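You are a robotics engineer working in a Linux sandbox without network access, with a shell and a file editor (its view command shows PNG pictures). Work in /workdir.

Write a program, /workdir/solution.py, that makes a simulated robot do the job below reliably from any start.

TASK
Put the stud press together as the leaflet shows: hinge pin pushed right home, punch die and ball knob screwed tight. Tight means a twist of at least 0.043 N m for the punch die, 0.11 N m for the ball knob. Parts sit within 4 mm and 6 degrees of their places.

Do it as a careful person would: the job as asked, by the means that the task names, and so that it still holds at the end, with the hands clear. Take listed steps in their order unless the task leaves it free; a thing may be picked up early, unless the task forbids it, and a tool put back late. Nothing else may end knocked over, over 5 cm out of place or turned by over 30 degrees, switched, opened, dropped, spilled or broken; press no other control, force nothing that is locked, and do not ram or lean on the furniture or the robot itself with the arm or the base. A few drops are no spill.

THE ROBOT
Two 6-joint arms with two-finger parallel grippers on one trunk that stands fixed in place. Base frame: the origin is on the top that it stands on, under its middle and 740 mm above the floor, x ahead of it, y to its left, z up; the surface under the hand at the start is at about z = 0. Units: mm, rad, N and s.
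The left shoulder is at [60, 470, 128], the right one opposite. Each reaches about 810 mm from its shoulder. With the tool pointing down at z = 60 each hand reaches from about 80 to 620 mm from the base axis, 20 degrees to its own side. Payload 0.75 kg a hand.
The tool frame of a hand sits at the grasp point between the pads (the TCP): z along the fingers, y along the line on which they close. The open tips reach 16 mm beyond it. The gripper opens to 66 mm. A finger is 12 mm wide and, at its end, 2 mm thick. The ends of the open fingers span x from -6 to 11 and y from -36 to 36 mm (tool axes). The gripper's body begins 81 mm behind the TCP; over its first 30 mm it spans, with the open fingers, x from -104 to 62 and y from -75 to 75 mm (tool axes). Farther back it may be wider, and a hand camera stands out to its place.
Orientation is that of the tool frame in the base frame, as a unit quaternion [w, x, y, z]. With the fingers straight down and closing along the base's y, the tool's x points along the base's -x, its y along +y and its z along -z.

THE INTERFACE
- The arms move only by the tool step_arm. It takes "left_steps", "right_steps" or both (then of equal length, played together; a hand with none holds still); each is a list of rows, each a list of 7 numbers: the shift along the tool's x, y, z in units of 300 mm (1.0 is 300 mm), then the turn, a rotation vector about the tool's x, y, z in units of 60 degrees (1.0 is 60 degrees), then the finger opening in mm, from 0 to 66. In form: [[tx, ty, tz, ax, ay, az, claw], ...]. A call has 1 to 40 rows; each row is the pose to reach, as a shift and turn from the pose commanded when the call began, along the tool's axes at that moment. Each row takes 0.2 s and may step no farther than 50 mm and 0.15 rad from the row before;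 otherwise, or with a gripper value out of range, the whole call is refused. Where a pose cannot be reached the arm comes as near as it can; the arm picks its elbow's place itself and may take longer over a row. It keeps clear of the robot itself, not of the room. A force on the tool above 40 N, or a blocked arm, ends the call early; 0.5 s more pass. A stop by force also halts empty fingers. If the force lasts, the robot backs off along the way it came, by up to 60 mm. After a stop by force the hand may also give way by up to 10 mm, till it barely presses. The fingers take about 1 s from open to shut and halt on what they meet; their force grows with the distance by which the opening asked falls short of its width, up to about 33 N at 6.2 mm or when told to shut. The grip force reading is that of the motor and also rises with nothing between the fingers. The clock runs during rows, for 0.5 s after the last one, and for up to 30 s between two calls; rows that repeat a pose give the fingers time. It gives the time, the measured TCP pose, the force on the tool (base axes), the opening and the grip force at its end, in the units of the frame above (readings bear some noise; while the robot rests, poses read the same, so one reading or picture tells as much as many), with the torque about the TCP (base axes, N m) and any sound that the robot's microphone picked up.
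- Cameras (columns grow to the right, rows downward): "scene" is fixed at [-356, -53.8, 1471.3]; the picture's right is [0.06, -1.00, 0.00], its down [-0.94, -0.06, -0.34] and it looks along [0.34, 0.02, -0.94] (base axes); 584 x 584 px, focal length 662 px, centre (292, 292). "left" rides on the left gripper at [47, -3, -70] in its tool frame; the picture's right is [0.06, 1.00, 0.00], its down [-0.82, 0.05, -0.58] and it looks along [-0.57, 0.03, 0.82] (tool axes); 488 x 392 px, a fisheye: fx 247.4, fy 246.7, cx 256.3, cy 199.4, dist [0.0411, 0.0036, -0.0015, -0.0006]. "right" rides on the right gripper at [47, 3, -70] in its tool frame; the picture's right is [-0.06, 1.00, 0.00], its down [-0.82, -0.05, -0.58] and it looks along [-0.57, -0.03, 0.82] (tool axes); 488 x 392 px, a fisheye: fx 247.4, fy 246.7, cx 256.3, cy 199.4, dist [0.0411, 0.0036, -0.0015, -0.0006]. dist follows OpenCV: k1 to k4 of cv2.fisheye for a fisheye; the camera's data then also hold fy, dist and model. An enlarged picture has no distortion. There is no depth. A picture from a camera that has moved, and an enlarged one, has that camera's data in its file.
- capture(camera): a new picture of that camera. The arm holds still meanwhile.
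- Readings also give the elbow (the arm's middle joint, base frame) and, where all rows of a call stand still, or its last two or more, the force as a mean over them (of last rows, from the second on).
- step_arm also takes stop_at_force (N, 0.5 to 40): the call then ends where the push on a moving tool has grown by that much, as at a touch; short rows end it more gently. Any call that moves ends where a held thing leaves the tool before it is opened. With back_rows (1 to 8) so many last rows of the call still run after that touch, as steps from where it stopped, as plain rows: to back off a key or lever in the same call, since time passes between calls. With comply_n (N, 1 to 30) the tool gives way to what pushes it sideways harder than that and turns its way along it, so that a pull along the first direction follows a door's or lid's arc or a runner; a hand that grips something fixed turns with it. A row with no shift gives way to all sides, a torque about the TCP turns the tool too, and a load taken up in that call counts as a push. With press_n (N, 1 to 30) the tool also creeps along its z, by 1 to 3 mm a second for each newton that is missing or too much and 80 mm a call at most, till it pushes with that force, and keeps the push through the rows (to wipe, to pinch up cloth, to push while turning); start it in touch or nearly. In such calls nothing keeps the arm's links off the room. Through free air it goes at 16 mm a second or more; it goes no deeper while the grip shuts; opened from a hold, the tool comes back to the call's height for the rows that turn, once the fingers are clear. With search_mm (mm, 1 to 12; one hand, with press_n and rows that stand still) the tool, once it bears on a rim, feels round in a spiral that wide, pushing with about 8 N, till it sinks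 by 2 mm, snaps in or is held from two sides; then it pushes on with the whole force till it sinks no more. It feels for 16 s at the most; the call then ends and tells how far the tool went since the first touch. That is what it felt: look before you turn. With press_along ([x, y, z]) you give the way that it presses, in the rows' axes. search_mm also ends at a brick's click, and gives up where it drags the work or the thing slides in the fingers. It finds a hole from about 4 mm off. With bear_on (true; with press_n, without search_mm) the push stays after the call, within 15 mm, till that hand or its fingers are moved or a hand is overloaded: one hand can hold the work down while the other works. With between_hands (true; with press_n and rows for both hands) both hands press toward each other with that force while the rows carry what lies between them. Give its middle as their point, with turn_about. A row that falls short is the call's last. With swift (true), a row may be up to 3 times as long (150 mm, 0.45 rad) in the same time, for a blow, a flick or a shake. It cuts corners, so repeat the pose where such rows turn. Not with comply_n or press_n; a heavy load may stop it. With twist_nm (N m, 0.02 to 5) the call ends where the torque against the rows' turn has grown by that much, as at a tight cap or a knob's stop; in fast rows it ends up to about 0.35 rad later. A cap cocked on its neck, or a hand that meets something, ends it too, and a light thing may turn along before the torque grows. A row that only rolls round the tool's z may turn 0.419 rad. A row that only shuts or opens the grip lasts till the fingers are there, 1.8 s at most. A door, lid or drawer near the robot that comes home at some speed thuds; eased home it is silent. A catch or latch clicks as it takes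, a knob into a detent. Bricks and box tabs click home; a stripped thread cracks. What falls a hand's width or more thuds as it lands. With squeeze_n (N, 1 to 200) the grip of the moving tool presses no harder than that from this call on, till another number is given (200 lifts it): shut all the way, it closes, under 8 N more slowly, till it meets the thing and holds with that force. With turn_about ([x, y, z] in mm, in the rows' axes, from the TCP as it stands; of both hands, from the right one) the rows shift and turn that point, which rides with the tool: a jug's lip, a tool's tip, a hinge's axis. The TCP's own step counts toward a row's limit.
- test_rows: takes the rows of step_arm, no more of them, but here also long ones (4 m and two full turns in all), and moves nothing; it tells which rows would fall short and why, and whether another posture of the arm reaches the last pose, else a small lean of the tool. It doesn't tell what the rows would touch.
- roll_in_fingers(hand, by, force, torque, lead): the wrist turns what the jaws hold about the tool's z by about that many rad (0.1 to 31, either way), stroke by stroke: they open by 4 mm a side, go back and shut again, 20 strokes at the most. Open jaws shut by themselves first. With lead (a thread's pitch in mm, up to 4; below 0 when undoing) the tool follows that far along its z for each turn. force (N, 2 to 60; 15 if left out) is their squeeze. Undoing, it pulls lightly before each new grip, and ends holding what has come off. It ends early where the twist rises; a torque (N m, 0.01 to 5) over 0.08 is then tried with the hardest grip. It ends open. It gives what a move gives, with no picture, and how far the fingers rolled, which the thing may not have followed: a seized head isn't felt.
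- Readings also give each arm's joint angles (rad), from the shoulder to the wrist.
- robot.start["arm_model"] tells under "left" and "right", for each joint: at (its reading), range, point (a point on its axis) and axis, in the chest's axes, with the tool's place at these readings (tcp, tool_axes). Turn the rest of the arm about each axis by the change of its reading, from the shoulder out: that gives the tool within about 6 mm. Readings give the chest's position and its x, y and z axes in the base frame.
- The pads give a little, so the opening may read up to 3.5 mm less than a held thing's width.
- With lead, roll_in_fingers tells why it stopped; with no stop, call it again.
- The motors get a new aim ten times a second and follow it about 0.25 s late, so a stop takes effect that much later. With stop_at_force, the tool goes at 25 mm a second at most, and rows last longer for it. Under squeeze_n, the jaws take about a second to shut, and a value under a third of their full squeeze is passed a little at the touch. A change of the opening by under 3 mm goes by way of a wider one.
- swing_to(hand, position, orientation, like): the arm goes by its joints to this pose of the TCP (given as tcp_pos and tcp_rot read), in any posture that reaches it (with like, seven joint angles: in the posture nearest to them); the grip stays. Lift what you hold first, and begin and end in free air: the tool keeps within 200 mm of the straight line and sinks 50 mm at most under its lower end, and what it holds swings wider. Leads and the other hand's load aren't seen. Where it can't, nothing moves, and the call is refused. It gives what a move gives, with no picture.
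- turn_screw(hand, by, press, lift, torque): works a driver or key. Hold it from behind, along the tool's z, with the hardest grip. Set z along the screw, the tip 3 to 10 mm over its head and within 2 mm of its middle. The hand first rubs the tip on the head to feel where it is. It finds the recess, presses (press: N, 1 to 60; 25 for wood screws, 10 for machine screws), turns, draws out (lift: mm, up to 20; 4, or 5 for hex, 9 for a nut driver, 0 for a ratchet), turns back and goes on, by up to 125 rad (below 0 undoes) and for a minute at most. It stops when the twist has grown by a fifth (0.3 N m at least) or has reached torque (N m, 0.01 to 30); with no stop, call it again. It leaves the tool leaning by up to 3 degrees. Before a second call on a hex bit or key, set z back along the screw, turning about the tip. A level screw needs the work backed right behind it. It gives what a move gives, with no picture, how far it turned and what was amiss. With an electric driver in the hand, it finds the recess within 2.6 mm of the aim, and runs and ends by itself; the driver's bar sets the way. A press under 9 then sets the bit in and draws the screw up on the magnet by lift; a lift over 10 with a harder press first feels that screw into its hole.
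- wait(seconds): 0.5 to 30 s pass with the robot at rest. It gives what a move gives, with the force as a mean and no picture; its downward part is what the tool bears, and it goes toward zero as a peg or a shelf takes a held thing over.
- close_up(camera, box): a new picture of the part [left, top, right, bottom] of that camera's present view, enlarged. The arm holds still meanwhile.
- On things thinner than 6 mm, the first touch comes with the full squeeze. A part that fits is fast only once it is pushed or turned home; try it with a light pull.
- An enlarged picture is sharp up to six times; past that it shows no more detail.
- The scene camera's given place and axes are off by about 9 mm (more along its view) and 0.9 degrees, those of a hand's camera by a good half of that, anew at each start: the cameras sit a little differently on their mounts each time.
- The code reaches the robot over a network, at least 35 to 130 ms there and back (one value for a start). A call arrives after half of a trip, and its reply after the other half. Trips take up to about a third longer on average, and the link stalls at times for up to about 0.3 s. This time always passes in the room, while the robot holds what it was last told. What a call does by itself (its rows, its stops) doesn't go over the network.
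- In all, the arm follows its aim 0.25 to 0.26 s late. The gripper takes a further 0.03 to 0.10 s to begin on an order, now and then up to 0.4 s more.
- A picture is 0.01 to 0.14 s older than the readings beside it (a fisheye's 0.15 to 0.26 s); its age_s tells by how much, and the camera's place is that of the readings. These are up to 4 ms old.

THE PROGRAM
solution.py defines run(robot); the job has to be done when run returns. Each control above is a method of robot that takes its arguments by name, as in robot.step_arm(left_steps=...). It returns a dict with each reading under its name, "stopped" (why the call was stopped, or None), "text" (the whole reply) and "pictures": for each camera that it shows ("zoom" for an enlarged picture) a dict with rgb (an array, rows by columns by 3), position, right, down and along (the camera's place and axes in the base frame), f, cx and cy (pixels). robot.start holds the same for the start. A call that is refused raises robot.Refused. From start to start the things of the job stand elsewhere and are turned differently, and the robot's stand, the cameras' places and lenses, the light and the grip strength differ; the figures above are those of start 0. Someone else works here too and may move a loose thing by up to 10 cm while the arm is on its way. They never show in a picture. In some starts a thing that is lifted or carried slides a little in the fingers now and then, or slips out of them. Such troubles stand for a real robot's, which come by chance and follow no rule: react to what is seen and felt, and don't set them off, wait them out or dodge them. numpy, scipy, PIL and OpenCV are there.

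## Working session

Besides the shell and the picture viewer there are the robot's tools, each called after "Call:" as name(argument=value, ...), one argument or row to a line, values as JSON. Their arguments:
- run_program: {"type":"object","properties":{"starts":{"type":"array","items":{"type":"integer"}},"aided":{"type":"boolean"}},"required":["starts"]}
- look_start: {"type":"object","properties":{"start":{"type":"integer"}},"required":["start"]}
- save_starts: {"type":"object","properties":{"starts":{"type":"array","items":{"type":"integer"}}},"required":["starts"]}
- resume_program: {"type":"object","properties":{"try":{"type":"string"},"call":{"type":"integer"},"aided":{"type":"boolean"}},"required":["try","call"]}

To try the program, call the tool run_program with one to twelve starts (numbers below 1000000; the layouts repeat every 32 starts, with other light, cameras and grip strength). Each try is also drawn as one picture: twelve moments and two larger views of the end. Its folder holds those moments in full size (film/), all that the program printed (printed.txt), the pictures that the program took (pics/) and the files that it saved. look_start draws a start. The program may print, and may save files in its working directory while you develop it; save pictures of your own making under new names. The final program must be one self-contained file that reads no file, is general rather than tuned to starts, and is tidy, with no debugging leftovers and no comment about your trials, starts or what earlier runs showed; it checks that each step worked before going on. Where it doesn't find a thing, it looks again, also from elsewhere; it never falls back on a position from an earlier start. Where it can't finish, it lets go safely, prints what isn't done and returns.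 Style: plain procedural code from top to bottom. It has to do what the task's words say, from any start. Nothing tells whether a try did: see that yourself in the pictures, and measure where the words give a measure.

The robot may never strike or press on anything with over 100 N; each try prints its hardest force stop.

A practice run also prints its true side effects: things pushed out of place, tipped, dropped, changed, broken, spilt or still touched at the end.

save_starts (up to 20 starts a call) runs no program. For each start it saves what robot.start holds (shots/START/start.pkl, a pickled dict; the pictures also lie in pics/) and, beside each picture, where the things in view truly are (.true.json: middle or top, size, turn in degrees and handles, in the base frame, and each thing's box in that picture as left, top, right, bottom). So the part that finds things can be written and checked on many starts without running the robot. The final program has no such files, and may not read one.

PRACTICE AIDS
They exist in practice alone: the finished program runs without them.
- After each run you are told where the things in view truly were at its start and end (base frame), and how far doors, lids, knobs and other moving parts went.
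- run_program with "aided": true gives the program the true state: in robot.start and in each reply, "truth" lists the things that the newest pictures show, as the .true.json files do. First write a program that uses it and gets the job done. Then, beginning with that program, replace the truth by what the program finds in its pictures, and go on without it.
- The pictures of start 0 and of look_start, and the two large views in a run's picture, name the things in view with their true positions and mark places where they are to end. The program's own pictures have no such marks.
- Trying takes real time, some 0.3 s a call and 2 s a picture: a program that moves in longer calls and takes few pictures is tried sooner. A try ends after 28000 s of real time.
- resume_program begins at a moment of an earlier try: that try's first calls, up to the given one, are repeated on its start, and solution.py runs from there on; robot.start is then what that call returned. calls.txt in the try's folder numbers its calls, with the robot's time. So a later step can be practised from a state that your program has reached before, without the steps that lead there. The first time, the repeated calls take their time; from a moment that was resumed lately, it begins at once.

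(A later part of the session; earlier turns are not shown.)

```bash
cd /workdir && cat src/h_search.py
```

```text
# ---------------------------------------------------------------- finding things

CELL = 2.4
PLAN_X, PLAN_Y = np.arange(-140, 480, CELL), np.arange(-450, 480, CELL)
SWEEP_ABOVE, SWEEP_WIDTH = 19.0, 0.48

# The share of its outline that two close views must show for a thing to count as seen.
SURE = {"cup": 0.55, "spring": 0.42, "ram": 0.55, "punch": 0.42, "lever": 0.62, "pin": 0.52, "knob": 0.6,
        "die tray": 0.55, "lever tray": 0.55}


def sight_worth(sight):
    """How much a view is worth for a spot on the table, by its steepness and nearness."""
    return ramp(unit(sight)[..., 2], 0.5, 0.8) * ramp(norm(sight), 560, 300)


def sweep(hand, views, centre):
    """Looks down on the part of the table round the centre that the views show least."""
    spots = np.stack(np.meshgrid(PLAN_X[15:-45:6], PLAN_Y[15:-10:6], 12), -1).reshape(-1, 3)
    solids = ROOM[2:] + [solid for name, T in world.items() for solid in placed(MODELS[name]["solids"], T)]
    spots = spots[distance_to(solids, spots, 10) > 1]
    need = 0.06 + 0.94 * ramp(norm(spots[:, :2] - centre[:2]), 290, 120)
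    for view in views:
        camera = camera_pose(view)
        shown = in_picture(view, project(view, apply(inv(camera), spots)), 15)
        shown &= ray_depth(screens(view), camera[:3, 3], spots) > 1
        need *= 1 - 0.75 * shown * sight_worth(camera[:3, 3] - spots)
    targets = spots[link.dice.choice(len(spots), 400, p=need ** 2 / np.sum(need ** 2))]
    poses, cost = viewpoints(hand, targets, (260, 320), (58, 88), 400, SWEEP_ABOVE)
    poses, cost = poses[np.argsort(cost)[:60]], np.sort(cost)[:60]
    axes, gain = poses @ CAMERA @ turn(EX, SWEEP_ABOVE * DEG), []
    for axis in axes:
        X = apply(inv(axis), spots)
        shown = (np.abs(X[:, :2]).max(1) < SWEEP_WIDTH * X[:, 2]) & (ray_depth(solids, axis[:3, 3], spots) > 1)
        gain.append(np.sum(need ** 2 * shown * sight_worth(axis[:3, 3] - spots)))
    best = go_to_best(hand, poses, cost - 25 * np.array(gain) / max(gain, default=1), opening=66, rest=2)
    views.append(zoom(hand, apply(axes[best], 300 * EZ), 300 * SWEEP_WIDTH))


def unexplained(view, name):
    """A coarse picture of how far the view is free, and a mask without the edges of known things."""
    rows, columns = view["rgb"].shape[:2]
    uv = np.stack(np.meshgrid(np.arange(0, columns, 4), np.arange(0, rows, 4)), -1)
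    camera, solids = camera_pose(view), screens(view, [name])
    eye = camera[:3, 3]
    depth = ray_depth(solids, eye, apply(camera, pixel_rays(view, uv).reshape(-1, 3))).reshape(uv.shape[:2])
    heed = np.ones((rows, columns), np.float32)
    for known, T in world.items():
        if known != name:
            points, along, _ = contour(MODELS[known], apply(inv(T), eye))
            shown = ray_depth(solids, eye, apply(T, points)) > 0.98
            strokes = points[shown, None] + np.array([[-2.5], [2.5]]) * along[shown, None]
            strokes = project(view, apply(inv(camera) @ T, strokes))
            cv2.polylines(heed, np.int32(strokes[np.abs(strokes).max((1, 2)) < 999].round()), False, 0, 4)
    return np.minimum(depth, 3000).astype(np.float32), heed


def plan(views, masks, height, colours):
    """What the views agree on at this height: twelve layers of level edges, and one for each colour."""
    points = np.stack(np.meshgrid(PLAN_X, PLAN_Y, height), -1).reshape(len(PLAN_Y), -1, 3)
    total = np.zeros((12 + len(colours), *points.shape[:2]), np.float32)
    weights = np.full(points.shape[:2], 0.3, np.float32)
    for view, (depth, heed) in zip(views, masks):
        camera = camera_pose(view)
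        uv, sight = project(view, apply(inv(camera), points)), camera[:3, 3] - points
        weight = sight_worth(sight) * in_picture(view, uv) * (sample(depth, uv / 4) > norm(sight) - 8)
        rows, columns = np.nonzero(weight)
        if len(rows):
            rows, columns = slice(rows.min(), rows.max() + 1), slice(columns.min(), columns.max() + 1)
            uv, weight = uv[rows, columns], weight[rows, columns]
            uv = cv2.warpAffine(uv, 2 * np.eye(2, 3), (2 * uv.shape[1], 2 * len(uv)), borderMode=cv2.BORDER_REPLICATE)
            rgb = sample(cv2.blur(view["rgb"], (3, 3)), uv)
            total[:12, rows, columns] += edge_layers(rgb, 2, sample(heed, uv))[:, ::2, ::2] * weight
            for layer, (colour, _) in zip(total[12:], colours):
                layer[rows, columns] += colour(rgb[::2, ::2]) * weight
            weights[rows, columns] += weight
    return np.pad(total / weights, ((0, 0), (100, 100), (100, 100)))


def ground_heights(skip):
    """The height of the known things over each cell of the plan."""
    cells = np.stack(np.meshgrid(PLAN_X, PLAN_Y, 0), -1).reshape(-1, 3)
    depth = ray_depth(obstacles(skip, False), 1e6 * EZ, cells)
    return np.float32(1e6 * (1 - depth)).reshape(len(PLAN_Y), -1)


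def plan_search(name, views, rests, heights, count):
    """The likeliest poses of a thing, with their scores: one of its `rests`, on ground of one of the heights."""
    model, masks, plans = MODELS[name], [unexplained(view, name) for view in views], {}
    colours = model.get("colours", [])
    ground, reach = ground_heights([name]), 2 * round(0.6 * model["radius"] / CELL) + 1
    lowest, highest = cv2.erode(ground, np.ones((3, 3))), cv2.dilate(ground, np.ones((reach, reach)))

    def lookup(point, layer):
        height = 4 + 6 * round((point[2] - 4) / 6)
        if height not in plans:
            plans[height] = plan(views, masks, height, colours)
        row, column = 100 + round(point[1] / CELL), 100 + round(point[0] / CELL)
        return plans[height][layer, row:row + len(PLAN_Y), column:column + len(PLAN_X)]

    best, which = np.zeros(ground.shape), np.zeros(ground.shape, int)
    poses = [(moved(T, z=height), height) for height in heights for T in rests]
    for index, (T, height) in enumerate(poses):
        points, along, out = contour(model, apply(inv(T), 1e5 * EZ))
        zone = np.searchsorted([top for _, top in colours], points[:, 2])
        points, along, out = apply(T, points), along @ T[:3, :3].T, out @ T[:3, :3].T
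        keep = np.flatnonzero((np.abs(along[:, 2]) < 0.9) & (points[:, 2] < 110 + height))
        keep = keep[np.argsort(azimuth(points[keep] - points[keep].mean(0)))][::len(keep) // 60 + 1]
        sectors = [np.mean([lookup(points[i], layer_of(out[i])) for i in part], 0) for part in np.array_split(keep, 6)]
        score = np.mean(np.sqrt(np.maximum(sectors, 0)), 0) ** 2
        for k in set(zone[keep]) if colours else ():
            score *= 0.1 + 0.9 * np.mean([lookup(points[i] - 3 * out[i], 12 + k) for i in keep[zone[keep] == k][::3]], 0)
        score *= (lowest < height + 3) & (highest > height - 3)
        which[score > best] = index
        best = np.maximum(best, score)
    peaks = np.argwhere(best >= cv2.dilate(best, np.ones((7, 7))))
    peaks = peaks[np.argsort(-best[tuple(peaks.T)])[:count]]
    return [(best[j, i], moved(poses[which[j, i]][0], PLAN_X[i], PLAN_Y[j])) for j, i in peaks]


def outline_match(view, camera, solids, model, T, shifts, mm):
    """For T moved by each shift: the sum of the edges within so many mm of its outline, and their count."""
    eye, back = camera[:3, 3], inv(camera)
    scale = min(1.0, round(2 / (mm * pixels_per_mm(view, camera, apply(T, model["middle"]))), 1) or 0.1)
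    if scale not in view.setdefault("layers", {}):
        small = cv2.resize(view["rgb"], None, fx=scale, fy=scale, interpolation=cv2.INTER_AREA)
        view["layers"][scale] = edge_layers(small, 2)
    layers = view["layers"][scale]
    points, along, _ = contour(model, apply(inv(T), eye))
    every = len(points) // 120 + 1
    points, along = apply(T, points[::every]), along[::every] @ T[:3, :3].T
    uv = project(view, apply(back, points))
    keep = in_picture(view, uv) & (ray_depth(solids, eye, points) > 0.98)
    layer = (layer_of(project(view, apply(back, points + along)) - uv)[keep] + 6) % 12
    uv = project(view, apply(back, (points[keep] + shifts[:, None]).reshape(-1, 3))).reshape(len(shifts), -1, 2)
    at = np.clip((uv + 0.5) * scale, 0, np.array(layers.shape[:0:-1]) - 1).astype(int)
    return np.sum(layers[layer, at[..., 1], at[..., 0]], 1), keep.sum()


def home_in(name, views, guesses, shifts, doubt, cameras=None, slack=1.0):
    """Fits a thing in the views, from the best of all guesses and shifts. Returns its pose and the share found."""
    model, cameras = MODELS[name], cameras or [camera_pose(view) for view in views]
    solids, scores = [screens(view, [name]) for view in views], []
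    for T in guesses:
        sums, counts = zip(*(outline_match(*seen, model, T, shifts, 1.6) for seen in zip(views, cameras, solids)))
        scores.append(np.sum(sums, 0) / (sum(counts) + 20) * (1 - 0.01 * norm(shifts)))
    order = np.argsort(-np.max(scores, 1))
    starts = [(k, scores[k].argmax()) for k in order[:3]]
    for _ in range(3 * (name in PARTS)):
        apart = norm(shifts[:, None] - shifts[[i for _, i in starts]]).min(1) > 2.4
        starts += [(order[0], np.argmax(np.where(apart, scores[order[0]], -1)))] * int(apart.any())
    fits = [fit_edges(views, cameras, solids, model, moved(guesses[k], *shifts[i]), doubt, (2.5, 1.8, 1.2, 0.8, 0.6),
                      slack, guesses[0]) for k, i in starts]
    T, _, share = max(fits, key=lambda fit: fit[2])
    return T, share


def resting(name, tilt, height, step=360):
    """Poses of a thing tilted about its y with its middle over the origin, turned in steps of so many degrees."""
    T = turn(EY, tilt * DEG) @ shift(*-MODELS[name]["middle"])
    return list(shift(0, 0, height) @ turn(EZ, np.arange(0, 360, step) * DEG) @ T)


# How each thing rests where it was laid out, on ground of which heights.
RESTS = {"die tray": (list(turn(EZ, np.arange(0, 360, 4) * DEG)), [0]),
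         "lever tray": (list(turn(EZ, np.arange(0, 360, 4) * DEG)), [0]),
         "cup": ([shift(0, 0, -15)], [46]), "spring": ([np.eye(4)], [46]), "ram": ([np.eye(4)], [0, 6]),
         "punch": (resting("punch", 180, 15.5), [0, 6]), "lever": (resting("lever", 0, 5, 3), [18]),
         "pin": (resting("pin", 87, 7, 12), [0, 6, 10]), "knob": ([shift(0, 0, 15)], [0, 6])}

# How a part may come to lie when it has fallen, and on what.
FALLEN = {"cup": resting("cup", 90, 11, 15) + resting("cup", 180, 14.4), "spring": resting("spring", 90, 11.1, 15)[:12],
          "ram": resting("ram", 86.4, 11, 6) + resting("ram", 180, 47.9), "punch": resting("punch", 90, 7.6, 15),
          "lever": resting("lever", 180, 5, 3), "pin": [], "knob": []}
GROUNDS = [0, 6, 11, 16, 46]


def uneven(name, T):
    """Tells whether a thing at T may be tilted by what it lies on."""
    return abs(T[2, 2]) < 0.7 if name != "lever" else abs(T[2, 3] - 23) > 3 or T[2, 2] < 0.999


def rest_doubt(name, T):
    """How far a thing that was seen roughly may be from where it seemed to be."""
    return np.diag([4, 4, 3, 0.15, 0.15, 0.12] if uneven(name, T) else [4, 4, 1.2, 0.004, 0.004, 0.12]) ** 2


def near_poses(name, T):
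    """T and the same turned a little about the thing's middle."""
    middle, large = pose(p=apply(T, MODELS[name]["middle"])), MODELS[name]["radius"] > 80
    yaws = np.array([0, -1, 1]) * (2 if large else 6) if large or uneven(name, T) else (0,)
    tilts = np.array([0, -1, 1]) * (5 if large else 12) if uneven(name, T) else (0,)
    level = T[:3, 1] if large else unit(np.cross(EZ, T[:3, 2]))
    return [middle @ turn(EZ, yaw * DEG) @ turn(level, tilt * DEG) @ inv(middle) @ T for yaw in yaws for tilt in tilts]


def showing(views, name, T, count, least=0.0):
    """The views that show the most of a thing at T, and more than the `least` share of it."""
    rim, worth = apply(T, MODELS[name]["edges"][::len(MODELS[name]["edges"]) // 40 + 1, :3]), []
    for view in views:
        camera = camera_pose(view)
        shown = in_picture(view, project(view, apply(inv(camera), rim)))
        shown &= ray_depth(screens(view, [name]), camera[:3, 3], rim) > 0.98
        worth.append((shown.mean() > least) * shown.mean() * np.sqrt(pixels_per_mm(view, camera, rim.mean(0))))
    return [views[i] for i in np.argsort(worth)[::-1][:count] if worth[i] > 0.3 * max(worth)]


def spot(name, views, anyhow):
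    """Where the views show a thing, at its usual rest or `anyhow`: the candidates with their scores, the best first."""
    rests, heights = RESTS[name]
    if anyhow and name in FALLEN:
        rests, heights = rests + FALLEN[name], sorted({*heights, *GROUNDS} - {10})
    found = []
    for score, T in plan_search(name, views, rests, heights, 1 if "tray" in name else 5):
        best = showing(views, name, T, 4)
        if score > 0.04 and best:
            T, share = home_in(name, best, near_poses(name, T), grid(4, 1.3), rest_doubt(name, T))
            found.append((score * share ** 2, score, share, T))
    return sorted(found, key=lambda item: -item[0])


def go_and_see(hand, points, distances, elevations, skip=(), earlier=(), apart=45, side=None):
    """Takes the camera to where it sees the points best: so many degrees away from the earlier views, or from a side."""
    middle, arm = np.mean(points, 0), arms[hand]
    if not arm.held and clearance(hand, arm.q, surroundings(hand), 66)[0] > 5:
        arm.opening = 66
    poses, cost = viewpoints(hand, middle, distances, elevations, 500 if side is None else 1500, 14)
    eyes, solids = (poses @ CAMERA)[:, :3, 3], surroundings(hand, ["table", *skip])
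    for view in earlier:
        along = np.abs(unit(eyes - middle) @ unit(camera_pose(view)[:3, 3] - middle))
        cost += 30 * ramp(np.arccos(along), apart * DEG, 0)
    if side is not None:
        cost += 25 * np.arccos(unit(eyes - middle) @ unit(side))
    order = np.argsort(cost)[:80]
    hidden = np.array([np.mean(ray_depth(solids, eyes[i], points) < 0.99) for i in order])
    go_to_best(hand, poses[order], cost[order] + 40 * hidden, rest=2)


def two_views(hand, name, T, margin, elevations):
    """Enlarged pictures, from two sides, of a thing at T."""
    model, views = MODELS[name], []
    rim = apply(T, model["edges"][::len(model["edges"]) // 40 + 1, :3])
    middle, radius = apply(T, model["middle"]), model["radius"] + margin
    bare = distance_to(obstacles([name], False), rim, 10) > 2
    rim = rim[bare] if bare.any() else rim
    near = max(165, 1.9 * radius)
    for _ in range(2):
        go_and_see(hand, rim, (near, near + 45), elevations, [name], views)
        views.append(zoom(hand, middle, radius))
    return views


def set_straight(name, T):
    """The pose T, or the upright one where a round part nearly stands on end."""
    if name not in ("cup", "spring", "ram", "punch") or abs(T[2, 2]) < 0.9:
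        return T
    middle = MODELS[name]["middle"]
    return aimed(np.sign(T[2, 2]) * EZ, T[:3, 0], apply(T, middle)) @ shift(*-middle)


def look_closely(name, T):
    """Looks at a loose thing from two sides and notes its pose. Tells whether it was there, near T."""
    T = set_straight(name, T)
    own = name in PARTS and norm((T[:3, 3] - SHOULDER[PARTS[name].hand])[:2]) < 590
    hand = PARTS[name].hand if own else nearer_hand(T[:3, 3])
    park(other(hand))
    views = two_views(hand, name, T, 18, (35, 88))
    shifts = grid(8, 1.6, levels=(-4, -2, 0, 2, 4)) if name in PARTS else grid(20, 1.6)
    T, share = home_in(name, views, near_poses(name, T), shifts, rest_doubt(name, T))
    if share > SURE[name]:
        world[name] = with_hole(views, T) if name == "knob" else T
    return share > SURE[name]


def still_there(name, views):
    """Tells whether the views leave no doubt that a known thing is where it was."""
    T = world[name]
    best = showing(views, name, T, 3, 0.7)
    return not best or home_in(name, best, [T], grid(4, 1.3), rest_doubt(name, T))[1] > 0.4


def seek(hand, names, centre, anyhow=False):
    """Looks over the table round the centre until it has found the things.

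    With `anyhow`, they may have fallen, and what else is loose there may have moved too.
    """
    views, tried, names = [], [], list(names)
    for count in range(18):
        hand = other(hand) if count in (7, 11, 15) else hand
        park(other(hand))
        sweep(hand, views, centre)
        if anyhow and count in (2, 6):
            gone = [name for name in RESTS if name in world and name not in mounted + names and not still_there(name, views)]
            names = [name for name in gone if "tray" in name] + names
            for name in gone:
                forget(name)
        for name in [name for name in names if name not in world and count >= 2]:
            for _, score, share, T in spot(name, views, anyhow or count >= 7)[:2]:
                middle = apply(T, MODELS[name]["middle"])
                if share > 0.6 and score > 0.15 and ("tray" in name or not (anyhow or count >= 7)):
                    world[name] = T
                    centre = middle if "tray" in name and not anyhow else centre
                elif name in PARTS and share > (0.42 if count >= 4 else 0.55 if anyhow else 1):
                    if sum(n == name and norm(middle - p) < 12 for n, p in tried) < 1 + count // 9:
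                        tried.append((name, middle))
                        with suppress(Setback):
                            look_closely(name, T)
                if name in world:
                    break
            if name not in world and "tray" in name:
                break
        if all(name in world for name in names):
            return park_both()
    raise Setback("not found: " + ", ".join(name for name in names if name not in world))


def find_hole(view, centre, pads=np.zeros(3)):
    """The direction in which the knob's hole opens, or None where the view does not show it.

    Dark patches near the line `pads`, on which the fingers hold it, are their shadows.
    """
    camera, height = camera_pose(view), np.linspace(-1, 1, 4000)
    ways = heading(2.39996 * np.arange(4000)) * np.sqrt(1 - height ** 2)[:, None] + np.outer(height, EZ)
    eye, points = camera[:3, 3], centre + 15 * ways
    uv = project(view, apply(inv(camera), points))
    shown = (np.sum(unit(eye - points) * ways, 1) > 0.3) & in_picture(view, uv) & (np.abs(ways @ pads) < 0.75)
    shown &= ray_depth(screens(view, ["knob"]), eye, points) > 1
    if shown.sum() < 100:
        return None
    ways, colours = ways[shown], sample(view["rgb"], uv[shown])
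    level, apart = colours[:, 0], np.arccos(np.clip(ways @ ways.T, -1, 1)) / DEG
    inside, ring = apart < 13, (apart > 20) & (apart < 27)
    around = np.sort(np.where(ring & (red(colours) > 0.5), level, 1e-3), 1)[:, -36]
    contrast = (1 - inside @ level / inside.sum(1) / around) * (inside.sum(1) > 30)
    if contrast.max() < 0.4:
        return None
    best = contrast.argmax()
    return unit((apart[best] < 24) * ramp(level / around[best], 0.9, 0.7) @ ways)


def with_hole(views, T):
    """The knob's pose T, turned as the views show its hole. A hole that they do not show is underneath."""
    holes = [find_hole(view, T[:3, 3]) for view in views]
    holes = [hole for hole in holes if hole is not None] or [-T[:3, 2] if T[2, 2] > 0.3 else -EZ]
    return aimed(-np.sum(holes, 0), (0.3, 0.5, 0.7), T[:3, 3])
```

```bash
cd /workdir && cat src/i_hold.py src/k_fetch.py
```

```text
# ---------------------------------------------------------------- taking and holding

def grasps_at(poses, width, shorts, rooms=(14,), price=0.0):
    """Ways to take a part where it is so wide, from tool poses in its axes.

    The TCP stays one of the `shorts` before the pose, and the fingers open by one of the `rooms` more than
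    the width. The first of each is the best.
    """
    return [SimpleNamespace(pose=back(T, short), width=width, opening=min(width + room, 66),
                            price=price + 5 * (short - shorts[0]) + 0.7 * (rooms[0] - room))
            for T in poses for short in shorts for room in rooms]


def across(height, leans):
    """Tool poses at that height on a round part's axis. A lean above 0 has the camera on its upper side."""
    return shift(0, 0, height) @ turn(EY, np.pi + np.asarray(leans) * DEG)


LEVER_BEND = shift(95, 10, 0) @ turn(EZ, np.array([30, 210]) * DEG)
ENDWISE = np.array([turn(EZ, spin * DEG) @ aimed(EX, side * EY) @ shift(aside - PAD_X, 0, 0)
                    for side in (-1, 1) for spin in (0, 5) for aside in (-3, 3)])
ALL_ROUND, SIDE_ON = np.arange(-165, 181, 15), np.array([60, 75, 90, 105, 120, -60, -75, -90, -105, -120])

# For each part: the hand that puts it in and its squeeze (N), how far it may swivel between the pads,
# the gaps (mm along its way) at which that hand needs room, the grasps that suit its place,
# and others that serve to shift it first.
PARTS = {
    "cup": SimpleNamespace(
        hand="left", squeeze=200, swivel=0.03, gaps=(0, 22),
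        fitting=grasps_at(across(25.3, [-50, -55]), 22, (11,)),
        shifting=grasps_at(across(22, ALL_ROUND), 22, (8, 10))),
    "spring": SimpleNamespace(
        hand="left", squeeze=200, swivel=0.012, gaps=(0, 15),
        fitting=grasps_at(across(23, [-30, -45, 30, 45]), 22, (9,))
        + grasps_at(across(19, [-60, -75, 60, 75]), 22, (8,), price=4),
        shifting=grasps_at(across(15, ALL_ROUND), 22, (7, 9))),
    "ram": SimpleNamespace(
        hand="left", squeeze=200, swivel=0.1, gaps=(0, 45, 95),
        fitting=grasps_at(across(91.7, [-30, -45, 30, 45]), 27, (9,), (17,))
        + grasps_at(across(91.7, [-60, 60]), 27, (8,), (17,), 4),
        shifting=grasps_at(across(91.7, [0, -30, 30, -45, 45, -60, 60]), 27, (8,))
        + grasps_at(across(58, SIDE_ON), 16, (7, 9)) + grasps_at(across(14, [135, -135]), 16, (8,), price=8)),
    "punch": SimpleNamespace(
        hand="left", squeeze=20, swivel=0.03, gaps=(0, 14),
        fitting=grasps_at(across(18, [100, 105, 110]), 15, (9, 10.5, 12)),
        shifting=grasps_at(across(16, ALL_ROUND), 15, (10, 11.5), (14, 9))),
    "lever": SimpleNamespace(
        hand="right", squeeze=200, swivel=0.1, gaps=(0, 28),
        fitting=grasps_at(LEVER_BEND @ turn(EX, np.pi), 20, (5, 8, 12), (16,)),
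        shifting=grasps_at([*LEVER_BEND, *LEVER_BEND @ turn(EX, np.pi)], 20, (5, 8, 12), (16,))),
    "pin": SimpleNamespace(
        hand="left", squeeze=200, swivel=0.1, gaps=(8, 45),
        fitting=grasps_at(across(48, [75, 82, 90, 97, 105, 112]), 15.7, (6, 8, 9.5, 11), (13, 8)),
        shifting=grasps_at(across(47, SIDE_ON), 15.7, (7, 9.5, 11), (13, 8))
        + grasps_at([*across(12, SIDE_ON), *across(25, SIDE_ON)], 7.8, (10, 12), price=12)
        + grasps_at(moved(ENDWISE, z=47.4), 17.6, (19,), (12,), 18)),
    "knob": SimpleNamespace(
        hand="right", squeeze=24, swivel=0.002, gaps=(0, 30),
        fitting=grasps_at(across(0, [0]), 32, (3,), (18, 11)),
        shifting=grasps_at(across(0, ALL_ROUND), 32, (3,), (18,))),
}


def spins_of(name):
    """The turns about its own axis that leave a part as it is."""
    return np.eye(4)[None] if name == "lever" else SPINS


def drawn_back(name, gaps):
    """The shifts, in a part's axes, back along the way by which it goes to its place."""
    return shift(0, gaps, 0) if name == "lever" else shift(0, 0, gaps)


def approach(tools):
    """Each tool pose with the poses that lead up to it."""
    return np.stack([tools, back(tools, 20), back(tools, 45)], 1)


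def rate_grasp(hand, name, T, grasp, skip=()):
    """The cost of taking a part at T in this way, and the best tool pose for it.

    Where a part seems sunk into the table, the hand will seem so too.
    """
    tools, edges = T @ spins_of(name) @ grasp.pose, MODELS[name]["edges"]
    sunk = np.max(edges[:, 12] - apply(T, edges[:, :3])[:, 2], initial=0)
    cost = rate_poses(hand, approach(moved(tools, z=sunk)), obstacles([name, *skip]), grasp.opening, want=8, need=0.5)
    return cost.min() + grasp.price, tools[cost.argmin()]


def rate_place(hand, name, grip, width, gaps):
    """For each spin of a part held so: the tool poses at those gaps from its place, and their cost."""
    tools = place_of(name) @ spins_of(name)[:, None] @ drawn_back(name, np.array(gaps)) @ inv(grip)
    inside = {"ram": "spring", "punch": "ram", "knob": "lever"}.get(name)
    return tools, rate_poses(hand, tools, surroundings(hand, [name, inside]), width + 8, want=9, need=-2)


def choose_grasp(name, T):
    """The best way to take a part at T so that it can be put in its place: cost, tool pose and grasp."""
    part, best = PARTS[name], (np.inf, None, None)
    for grasp in sorted(part.fitting, key=lambda grasp: grasp.price):
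        cost, tool = rate_grasp(part.hand, name, T, grasp) if grasp.price < best[0] else (np.inf, None)
        if cost < best[0]:
            cost += rate_place(part.hand, name, inv(grasp.pose), grasp.width, part.gaps)[1].min()
        if cost < best[0]:
            best = cost, tool, grasp
    return best


def reach_in(hand, tool):
    """Brings the open fingers from just before a tool pose to it."""
    slide(hand, back(tool, 8), 10)
    settle(hand, back(tool, 8), 1.2, 3)
    slide(hand, tool, 4)
    settle(hand, tool, 1.0, 3)


def last_look(hand, name, tool, opening):
    """Stops just before a tool pose at a part, and corrects it by where the hand's own camera sees the part."""
    model, T = MODELS[name], world[name]
    travel(hand, back(tool, 45), opening=opening)
    settle(hand, back(tool, 45), 2.5, 2)
    view = zoom(hand, apply(T, model["middle"]), model["radius"] + 12)
    shifts = grid(7, 1, facing(camera_pose(view), T[:3, 3]))
    seen, share = home_in(name, [view], [T], shifts, np.diag([2.5, 2.5, 1.2, 0.004, 0.004, 0.03]) ** 2, slack=0.3)
    if share < (0.3 if name in mounted else 0.45):
        raise Setback(f"the {name} is not where it was")
    return seen @ inv(T) @ tool, seen


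def take(hand, name, tool, grasp):
    """Closes the fingers on a part at this tool pose."""
    arm = arms[hand]
    tool, world[name] = last_look(hand, name, tool, grasp.opening)
    arm.way_out, arm.wide = back(tool, 45), grasp.opening
    reach_in(hand, tool)
    miss = offset(np.eye(4), inv(tool_pose(hand)) @ tool)
    drive(hand, [], 0, rest=1, squeeze_n=PARTS[name].squeeze)
    if not -6 < arm.gap - grasp.width < 2.5:
        raise Setback(f"the fingers missed the {name}")
    arm.origin = world.pop(name)
    arm.grip = arm.sure_grip = nudge(np.eye(4), miss * (1, 0, 1, 0, 1, 0)) @ inv(tool) @ arm.origin
    arm.held, arm.width, arm.way_out = name, arm.gap, None


def held_pose(hand):
    return tool_pose(hand) @ arms[hand].grip


def open_up(hand):
    """Takes the strain off the arm and opens the fingers."""
    arm = arms[hand]
    slide(hand, tool_pose(hand), 5, lean=True)
    if arm.held:
        world[arm.held], arm.held = held_pose(hand), None
    arm.way_out = back(tool_pose(hand), 40)
    set_fingers(hand, arm.wide)


def withdraw(hand):
    """Goes back to where the hand was last in free air."""
    arm = arms[hand]
    way_out, arm.way_out = arm.way_out, None
    if way_out is not None:
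        slide(hand, way_out, 4 if arm.held else 8)


def let_go(hand):
    open_up(hand)
    withdraw(hand)


def anchored(views, name, askew=0.003):
    """The cameras' poses as the edges of a known thing in the views tell them, and how far off each may be."""
    T, doubt, cameras, slacks = world[name], np.diag([2.0] * 3 + [askew] * 3) ** 2, [], []
    for view in views:
        camera = camera_pose(view)
        aim = apply(camera, pixel_rays(view, np.array(view["rgb"].shape[1::-1]) / 2))
        seen, share = home_in(name, [view], [T], grid(4, 0.8, facing(camera, aim)), doubt, slack=0.01)
        sure = share > (0.3 if name == "lever" else 0.36) and norm((seen - T)[:3, 3]) < 3.8 + 1.7 * (share > 0.7)
        cameras.append(T @ inv(seen) @ camera if sure else camera)
        slacks.append(0.15 if sure else 1.5)
    return cameras, slacks


def anchors_for(name, views):
    """The cameras, anchored on the thing that a part goes on. Where that is the lever, notes how it has swung."""
    if name != "knob":
        return anchored(views, "frame")
    place = place_of("lever")
    T, share = home_in("lever", views, place @ SWAYS, grid(6, 1.3, place @ STUD), np.diag([1.0] * 3 + [0.03] * 3) ** 2)
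    if share > 0.3:
        world["lever"] = T
    return anchored(views, "lever")


def gauge(hand, views, swivel=None):
    """Measures in the views where the held part is, against the thing that it goes on. Returns the anchored cameras.

    One view leaves much in doubt, so it is always weighed against the last grip that was known for sure.
    Near the spring, whose coils look like its tip, the ram keeps the height that was measured before.
    """
    arm, tool = arms[hand], tool_pose(hand)
    anchors, swivel = anchors_for(arm.held, views), swivel or PARTS[arm.held].swivel
    axes = carry(tool[:3, :3] @ (arm.sure_grip[:3, 3] - 6 * EZ)) @ np.kron(np.eye(2), tool[:3, :3])
    free = np.array([1, 1, 0.1 if arm.held == "ram" and held_pose(hand)[2, 3] < HEAD_TOP + 42 else 1, 1, 1, 1])
    doubt = axes @ np.diag([2.2, 1.3, 1.7, 0.002, swivel, 0.004]) ** 2 @ axes.T * np.outer(free, free)
    pivot, fits = tool @ shift(0, 0, 8), []
    for span, steps in ((4, (0, -1, 1)), (14, (0, -1, 1, -2, 2, -3.2, 3.2, -5, 5))):
        turns = turn(EY, 0.7 * swivel * np.array(steps if swivel > 0.01 else [0]))
        guesses = pivot @ turns @ inv(pivot) @ tool @ arm.sure_grip
        shifts = grid(span, 1.3, tool @ SIDEWAYS, (-3.9, -2.6, -1.3, 0, 1.3, 2.6, 3.9) if arm.held == "knob" else (-1.3, 0, 1.3))
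        fits.append(home_in(arm.held, views, guesses, shifts * free[:3], doubt * (span / 4) ** 2, *anchors))
        if fits[0][1] > 0.75:
            break
    T, share = fits[-1] if fits[-1][1] > fits[0][1] + 0.1 else fits[0]
    if share < 0.25:
        raise Setback(f"the {arm.held} cannot be made out in the fingers")
    arm.grip = inv(tool) @ T
    arm.sure_grip = arm.grip if len(views) > 1 else arm.sure_grip
    return anchors


# ---------------------------------------------------------------- fetching the parts

# From how high, in degrees, some parts are best seen at their places.
VIEW_RISE = {"spring": (35, 55), "punch": (5, 30)}


def off_place(name, T):
    """How far a part at T is from its place: sideways, along its way there, and in tilt."""
    T = inv(place_of(name)) @ T
    if name == "lever":
        return norm(T[[0, 2], 3]), T[1, 3], norm(rotvec(T))
    return norm(T[:2, 3]), T[2, 3], np.arccos(np.clip(T[2, 2], -1, 1))


def in_place(name, short=2.5):
    """Tells whether a part was last seen at its place, or at most so far short of it."""
    aside, gap, tilt = off_place(name, world[name]) if name in world else (np.inf,) * 3
    return aside < {"spring": 4, "pin": 4, "knob": 7}.get(name, 2.5) and -3.5 < gap < short and tilt < 6 * DEG


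def inspect(name, T):
    """Looks closely for a part at its place or on its way in near T. Notes its pose, and tells whether it was there."""
    hand = PARTS[name].hand
    park(other(hand))
    views = two_views(hand, name, place_of(name), 25, VIEW_RISE.get(name, (15, 60)))
    anchors, place, gap = anchors_for(name, views), place_of(name), np.clip(off_place(name, T)[1], 0, 40)
    span, gap, tilt = (8, max(gap, 9), 0.002) if name == "knob" else (4, gap, 0.03)
    doubt, shifts = np.diag([2.5] * 3 + [tilt] * 3) ** 2, grid(span, 1.3, place, (-1, 0, 1) if name == "pin" else range(-3, 4))
    sways = SWAYS if name == "lever" else SWAYS[:1]
    fits = [home_in(name, views, place @ drawn_back(name, start) @ sways, shifts, doubt, *anchors)
            for start in (np.arange(0, gap + 7, 2.5) if name == "pin" else np.arange(0, gap + 4, 6))]
    T, share = max(fits, key=lambda fit: fit[1])
    if share > min(SURE[name], 0.5):
        world[name] = T
    return share > min(SURE[name], 0.5)


def locate(name):
    """Makes sure where a part is, and searches for it if it has gone."""
    T = world[name] if name in world else mislaid[name]
    aside, gap, _ = off_place(name, T)
    if aside < 20 and -15 < gap < max(PARTS[name].gaps) + 15 and inspect(name, T):
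        return
    edges = MODELS[name]["edges"]
    resting_there = np.min(distance_to(obstacles([name], False), apply(T, edges[:, :3]), 30) - edges[:, 12]) < 7
    if not (resting_there and any(look_closely(name, T) for _ in range(2))):
        forget(name)
        seek(nearer_hand(T[:3, 3]), [name], T[:3, 3] * (1, 1, 0), anyhow=True)


def free_spots(name, hand, avoid):
    """Spots on the table with room round them, within reach of this hand and of the part's own."""
    spots = np.stack(np.meshgrid(np.arange(0, 400, 15), np.arange(-400, 400, 15), 10.0), -1).reshape(-1, 3)
    room = distance_to(obstacles([name, "table"]), spots, 200)
    if len(avoid):
        room = np.minimum(room, norm(spots[:, None] - avoid[::7]).min(1))
    room -= min(MODELS[name]["radius"], 90)
    cost = 30 * ramp(room, 70, 0) ** 2
    for side in (hand, PARTS[name].hand):
        far = norm(spots[:, :2] - SHOULDER[side][:2])
        cost += 30 * ramp(far, 420, 680) ** 2 + 20 * ramp(far, 290, 150)
    chosen = []
    for i in np.argsort(cost):
        if room[i] > 15 and len(chosen) < 4 and all(norm(spots[i] - spots[k]) > 70 for k in chosen):
            chosen.append(i)
    return spots[chosen] * (1, 1, 0), cost[chosen]


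def stations(name, hand, avoid=()):
    """Poses in which a part can be put down, and how hard it is to take it from each for its place."""
    yaws = turn(EZ, np.arange(0, 360, 45) * DEG)
    if name == "knob":
        rests = [(np.eye(4), 0)] + [(T @ turn(EY, tilt * DEG), tilt) for tilt in (20, 45, 90) for T in yaws[::2]]
        rests = [(moved(T, z=16), price) for T, price in rests]
    elif name in ("lever", "pin"):
        rests = [(T @ rest, 0) for rest in RESTS[name][0][:1] + FALLEN[name][:1] for T in yaws]
    else:
        rests = [(T @ FALLEN[name][0], 10) for T in yaws] + [(RESTS[name][0][0], 0)] * (name != "cup")
    found = [(moved(T, *spot_), price + 0.3 * cost) for spot_, cost in zip(*free_spots(name, hand, avoid)) for T, price in rests]
    if name == "punch" and "ram" in mounted:
        found.append((world["ram"] @ shift(0, 0, 95.8) @ RESTS[name][0][0], -5))
    part = PARTS[name]
    usual = [grasp for grasp in part.fitting if grasp.opening == part.fitting[0].opening][::-2][:4]
    taking = [min(rate_grasp(part.hand, name, T, grasp)[0] for grasp in usual) for T, _ in found]
    return np.array([T for T, _ in found]), np.array([price for _, price in found]) + np.minimum(taking, 90)


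def rate_stations(hand, name, grip, opening, places, prices):
    """The tool poses that put a part, held so, down at one of the stations, and the cost of each."""
    solids = surroundings(hand, [name, other(hand)])
    for count, rise in ((14, 0), (14, 3.5), (14, 7), (60, 3.5)):
        best = np.argsort(prices)[:count]
        tools = moved(places[best, None] @ spins_of(name) @ inv(grip), z=rise).reshape(-1, 4, 4)
        ways = np.stack([tools, moved(tools, z=25), back(tools, 40)], 1)
        cost = rate_poses(hand, ways, solids, opening, want=8, need=-1.5)
        if np.isfinite(cost).any():
            break
    return tools, cost + 5 * rise + np.repeat(prices[best], len(spins_of(name)))


def put_down(hand, places, prices):
    """Sets the held part down at the best of the stations."""
    arm = arms[hand]
    tools, cost = rate_stations(hand, arm.held, arm.grip, arm.wide, places, prices)
    tool = tools[go_to_best(hand, moved(tools, z=25), cost)]
    arm.way_out = moved(tool, z=25)
    slide(hand, moved(tool, z=8), 6)
    settle(hand, moved(tool, z=8), 1.2, 3)
    if tool[2, 3] > 150:
        gauge(hand, [zoom(hand, held_pose(hand)[:3, 3] - 20 * EZ, 45)], 0.005)
        tool = moved(tool_pose(hand), *(places[np.argmax(places[:, 2, 3])] - held_pose(hand))[:3, 3])
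        settle(hand, moved(tool, z=5), 1.0, 3)
    slide(hand, moved(tool, z=-1.5), 2)
    let_go(hand)


def lift(hand):
    """Lifts the held part clear; a pin that sticks in the frame is drawn out along its axis."""
    sticks = arms[hand].held == "pin" and off_place("pin", held_pose(hand))[0] < 5
    slide(hand, moved(tool_pose(hand), *32 * (place_of("pin")[:3, 2] if sticks else EZ)), 5)


def restage(name, avoid=()):
    """Shifts a part to where it is easier to take, out of the way of the points to avoid. Tells whether it could."""
    T, plans = world[name], []
    for hand in HANDS:
        picks = [(*rate_grasp(hand, name, T, grasp), grasp) for grasp in PARTS[name].shifting]
        picks = sorted([pick for pick in picks if np.isfinite(pick[0])], key=lambda pick: pick[0])[:12]
        if picks:
            places, prices = stations(name, hand, avoid)
            for cost, tool, grasp in picks:
                cost += rate_stations(hand, name, inv(grasp.pose), grasp.opening, places, prices)[1].min()
                plans.append((cost + link.dice.uniform(0, 3), hand, tool, grasp, places, prices))
    cost, hand, tool, grasp, places, prices = min(plans, key=lambda plan_: plan_[0], default=[np.inf] * 6)
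    if np.isfinite(cost):
        park(other(hand))
        take(hand, name, tool, grasp)
        lift(hand)
        put_down(hand, places, prices)
        locate(name)
    return np.isfinite(cost)


def make_room(name, avoid=np.zeros((0, 3))):
    """Shifts the nearest loose neighbour of a part that the fingers cannot get at."""
    T = world[name]
    for apart, neighbour in sorted((norm((world[near] - T)[:2, 3]), near) for near in LOOSE
                                   if near in world and near not in mounted + [name]):
        if apart < 160:
            locate(neighbour)
            if restage(neighbour, np.vstack([avoid, T[:3, 3] * (1, 1, 0) + grid(90, 6)])):
                return
    raise Setback(f"there is no way to take the {name}")


def stage(name):
    """Sees to it that a part, just located, lies where it can be taken for its place. Returns tool pose and grasp."""
    for limit in (42, 55, np.inf, np.inf):
        cost, tool, grasp = choose_grasp(name, world[name])
        if cost < limit:
            return tool, grasp
        if not restage(name):
            if np.isfinite(cost):
                return tool, grasp
            make_room(name)
    raise Setback(f"the {name} could not be laid ready")


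def fetch(name):
    """Takes up a part that has just been located, so that it can be put in its place. Tells in which hand."""
    hand = PARTS[name].hand
    tool, grasp = stage(name)
    park(other(hand))
    take(hand, name, tool, grasp)
    lift(hand)
    return hand


def clear_hands():
    """Backs both hands out of the work, puts down what they hold and parks them."""
    for hand, arm in arms.items():
        if not arm.held:
            set_fingers(hand, max(arm.opening, arm.wide))
        withdraw(hand)
    for hand in sorted(HANDS, key=lambda side: bool(arms[side].held)):
        if arms[hand].held:
            places, prices = stations(arms[hand].held, hand)
            origin = arms[hand].origin
            if arms[hand].held != "knob" and off_place(arms[hand].held, origin)[0] > 25:
                places, prices = np.array([origin, *places]), np.append(prices.min(initial=50) - 1, prices)
            put_down(hand, places, prices)
        park(hand)
```

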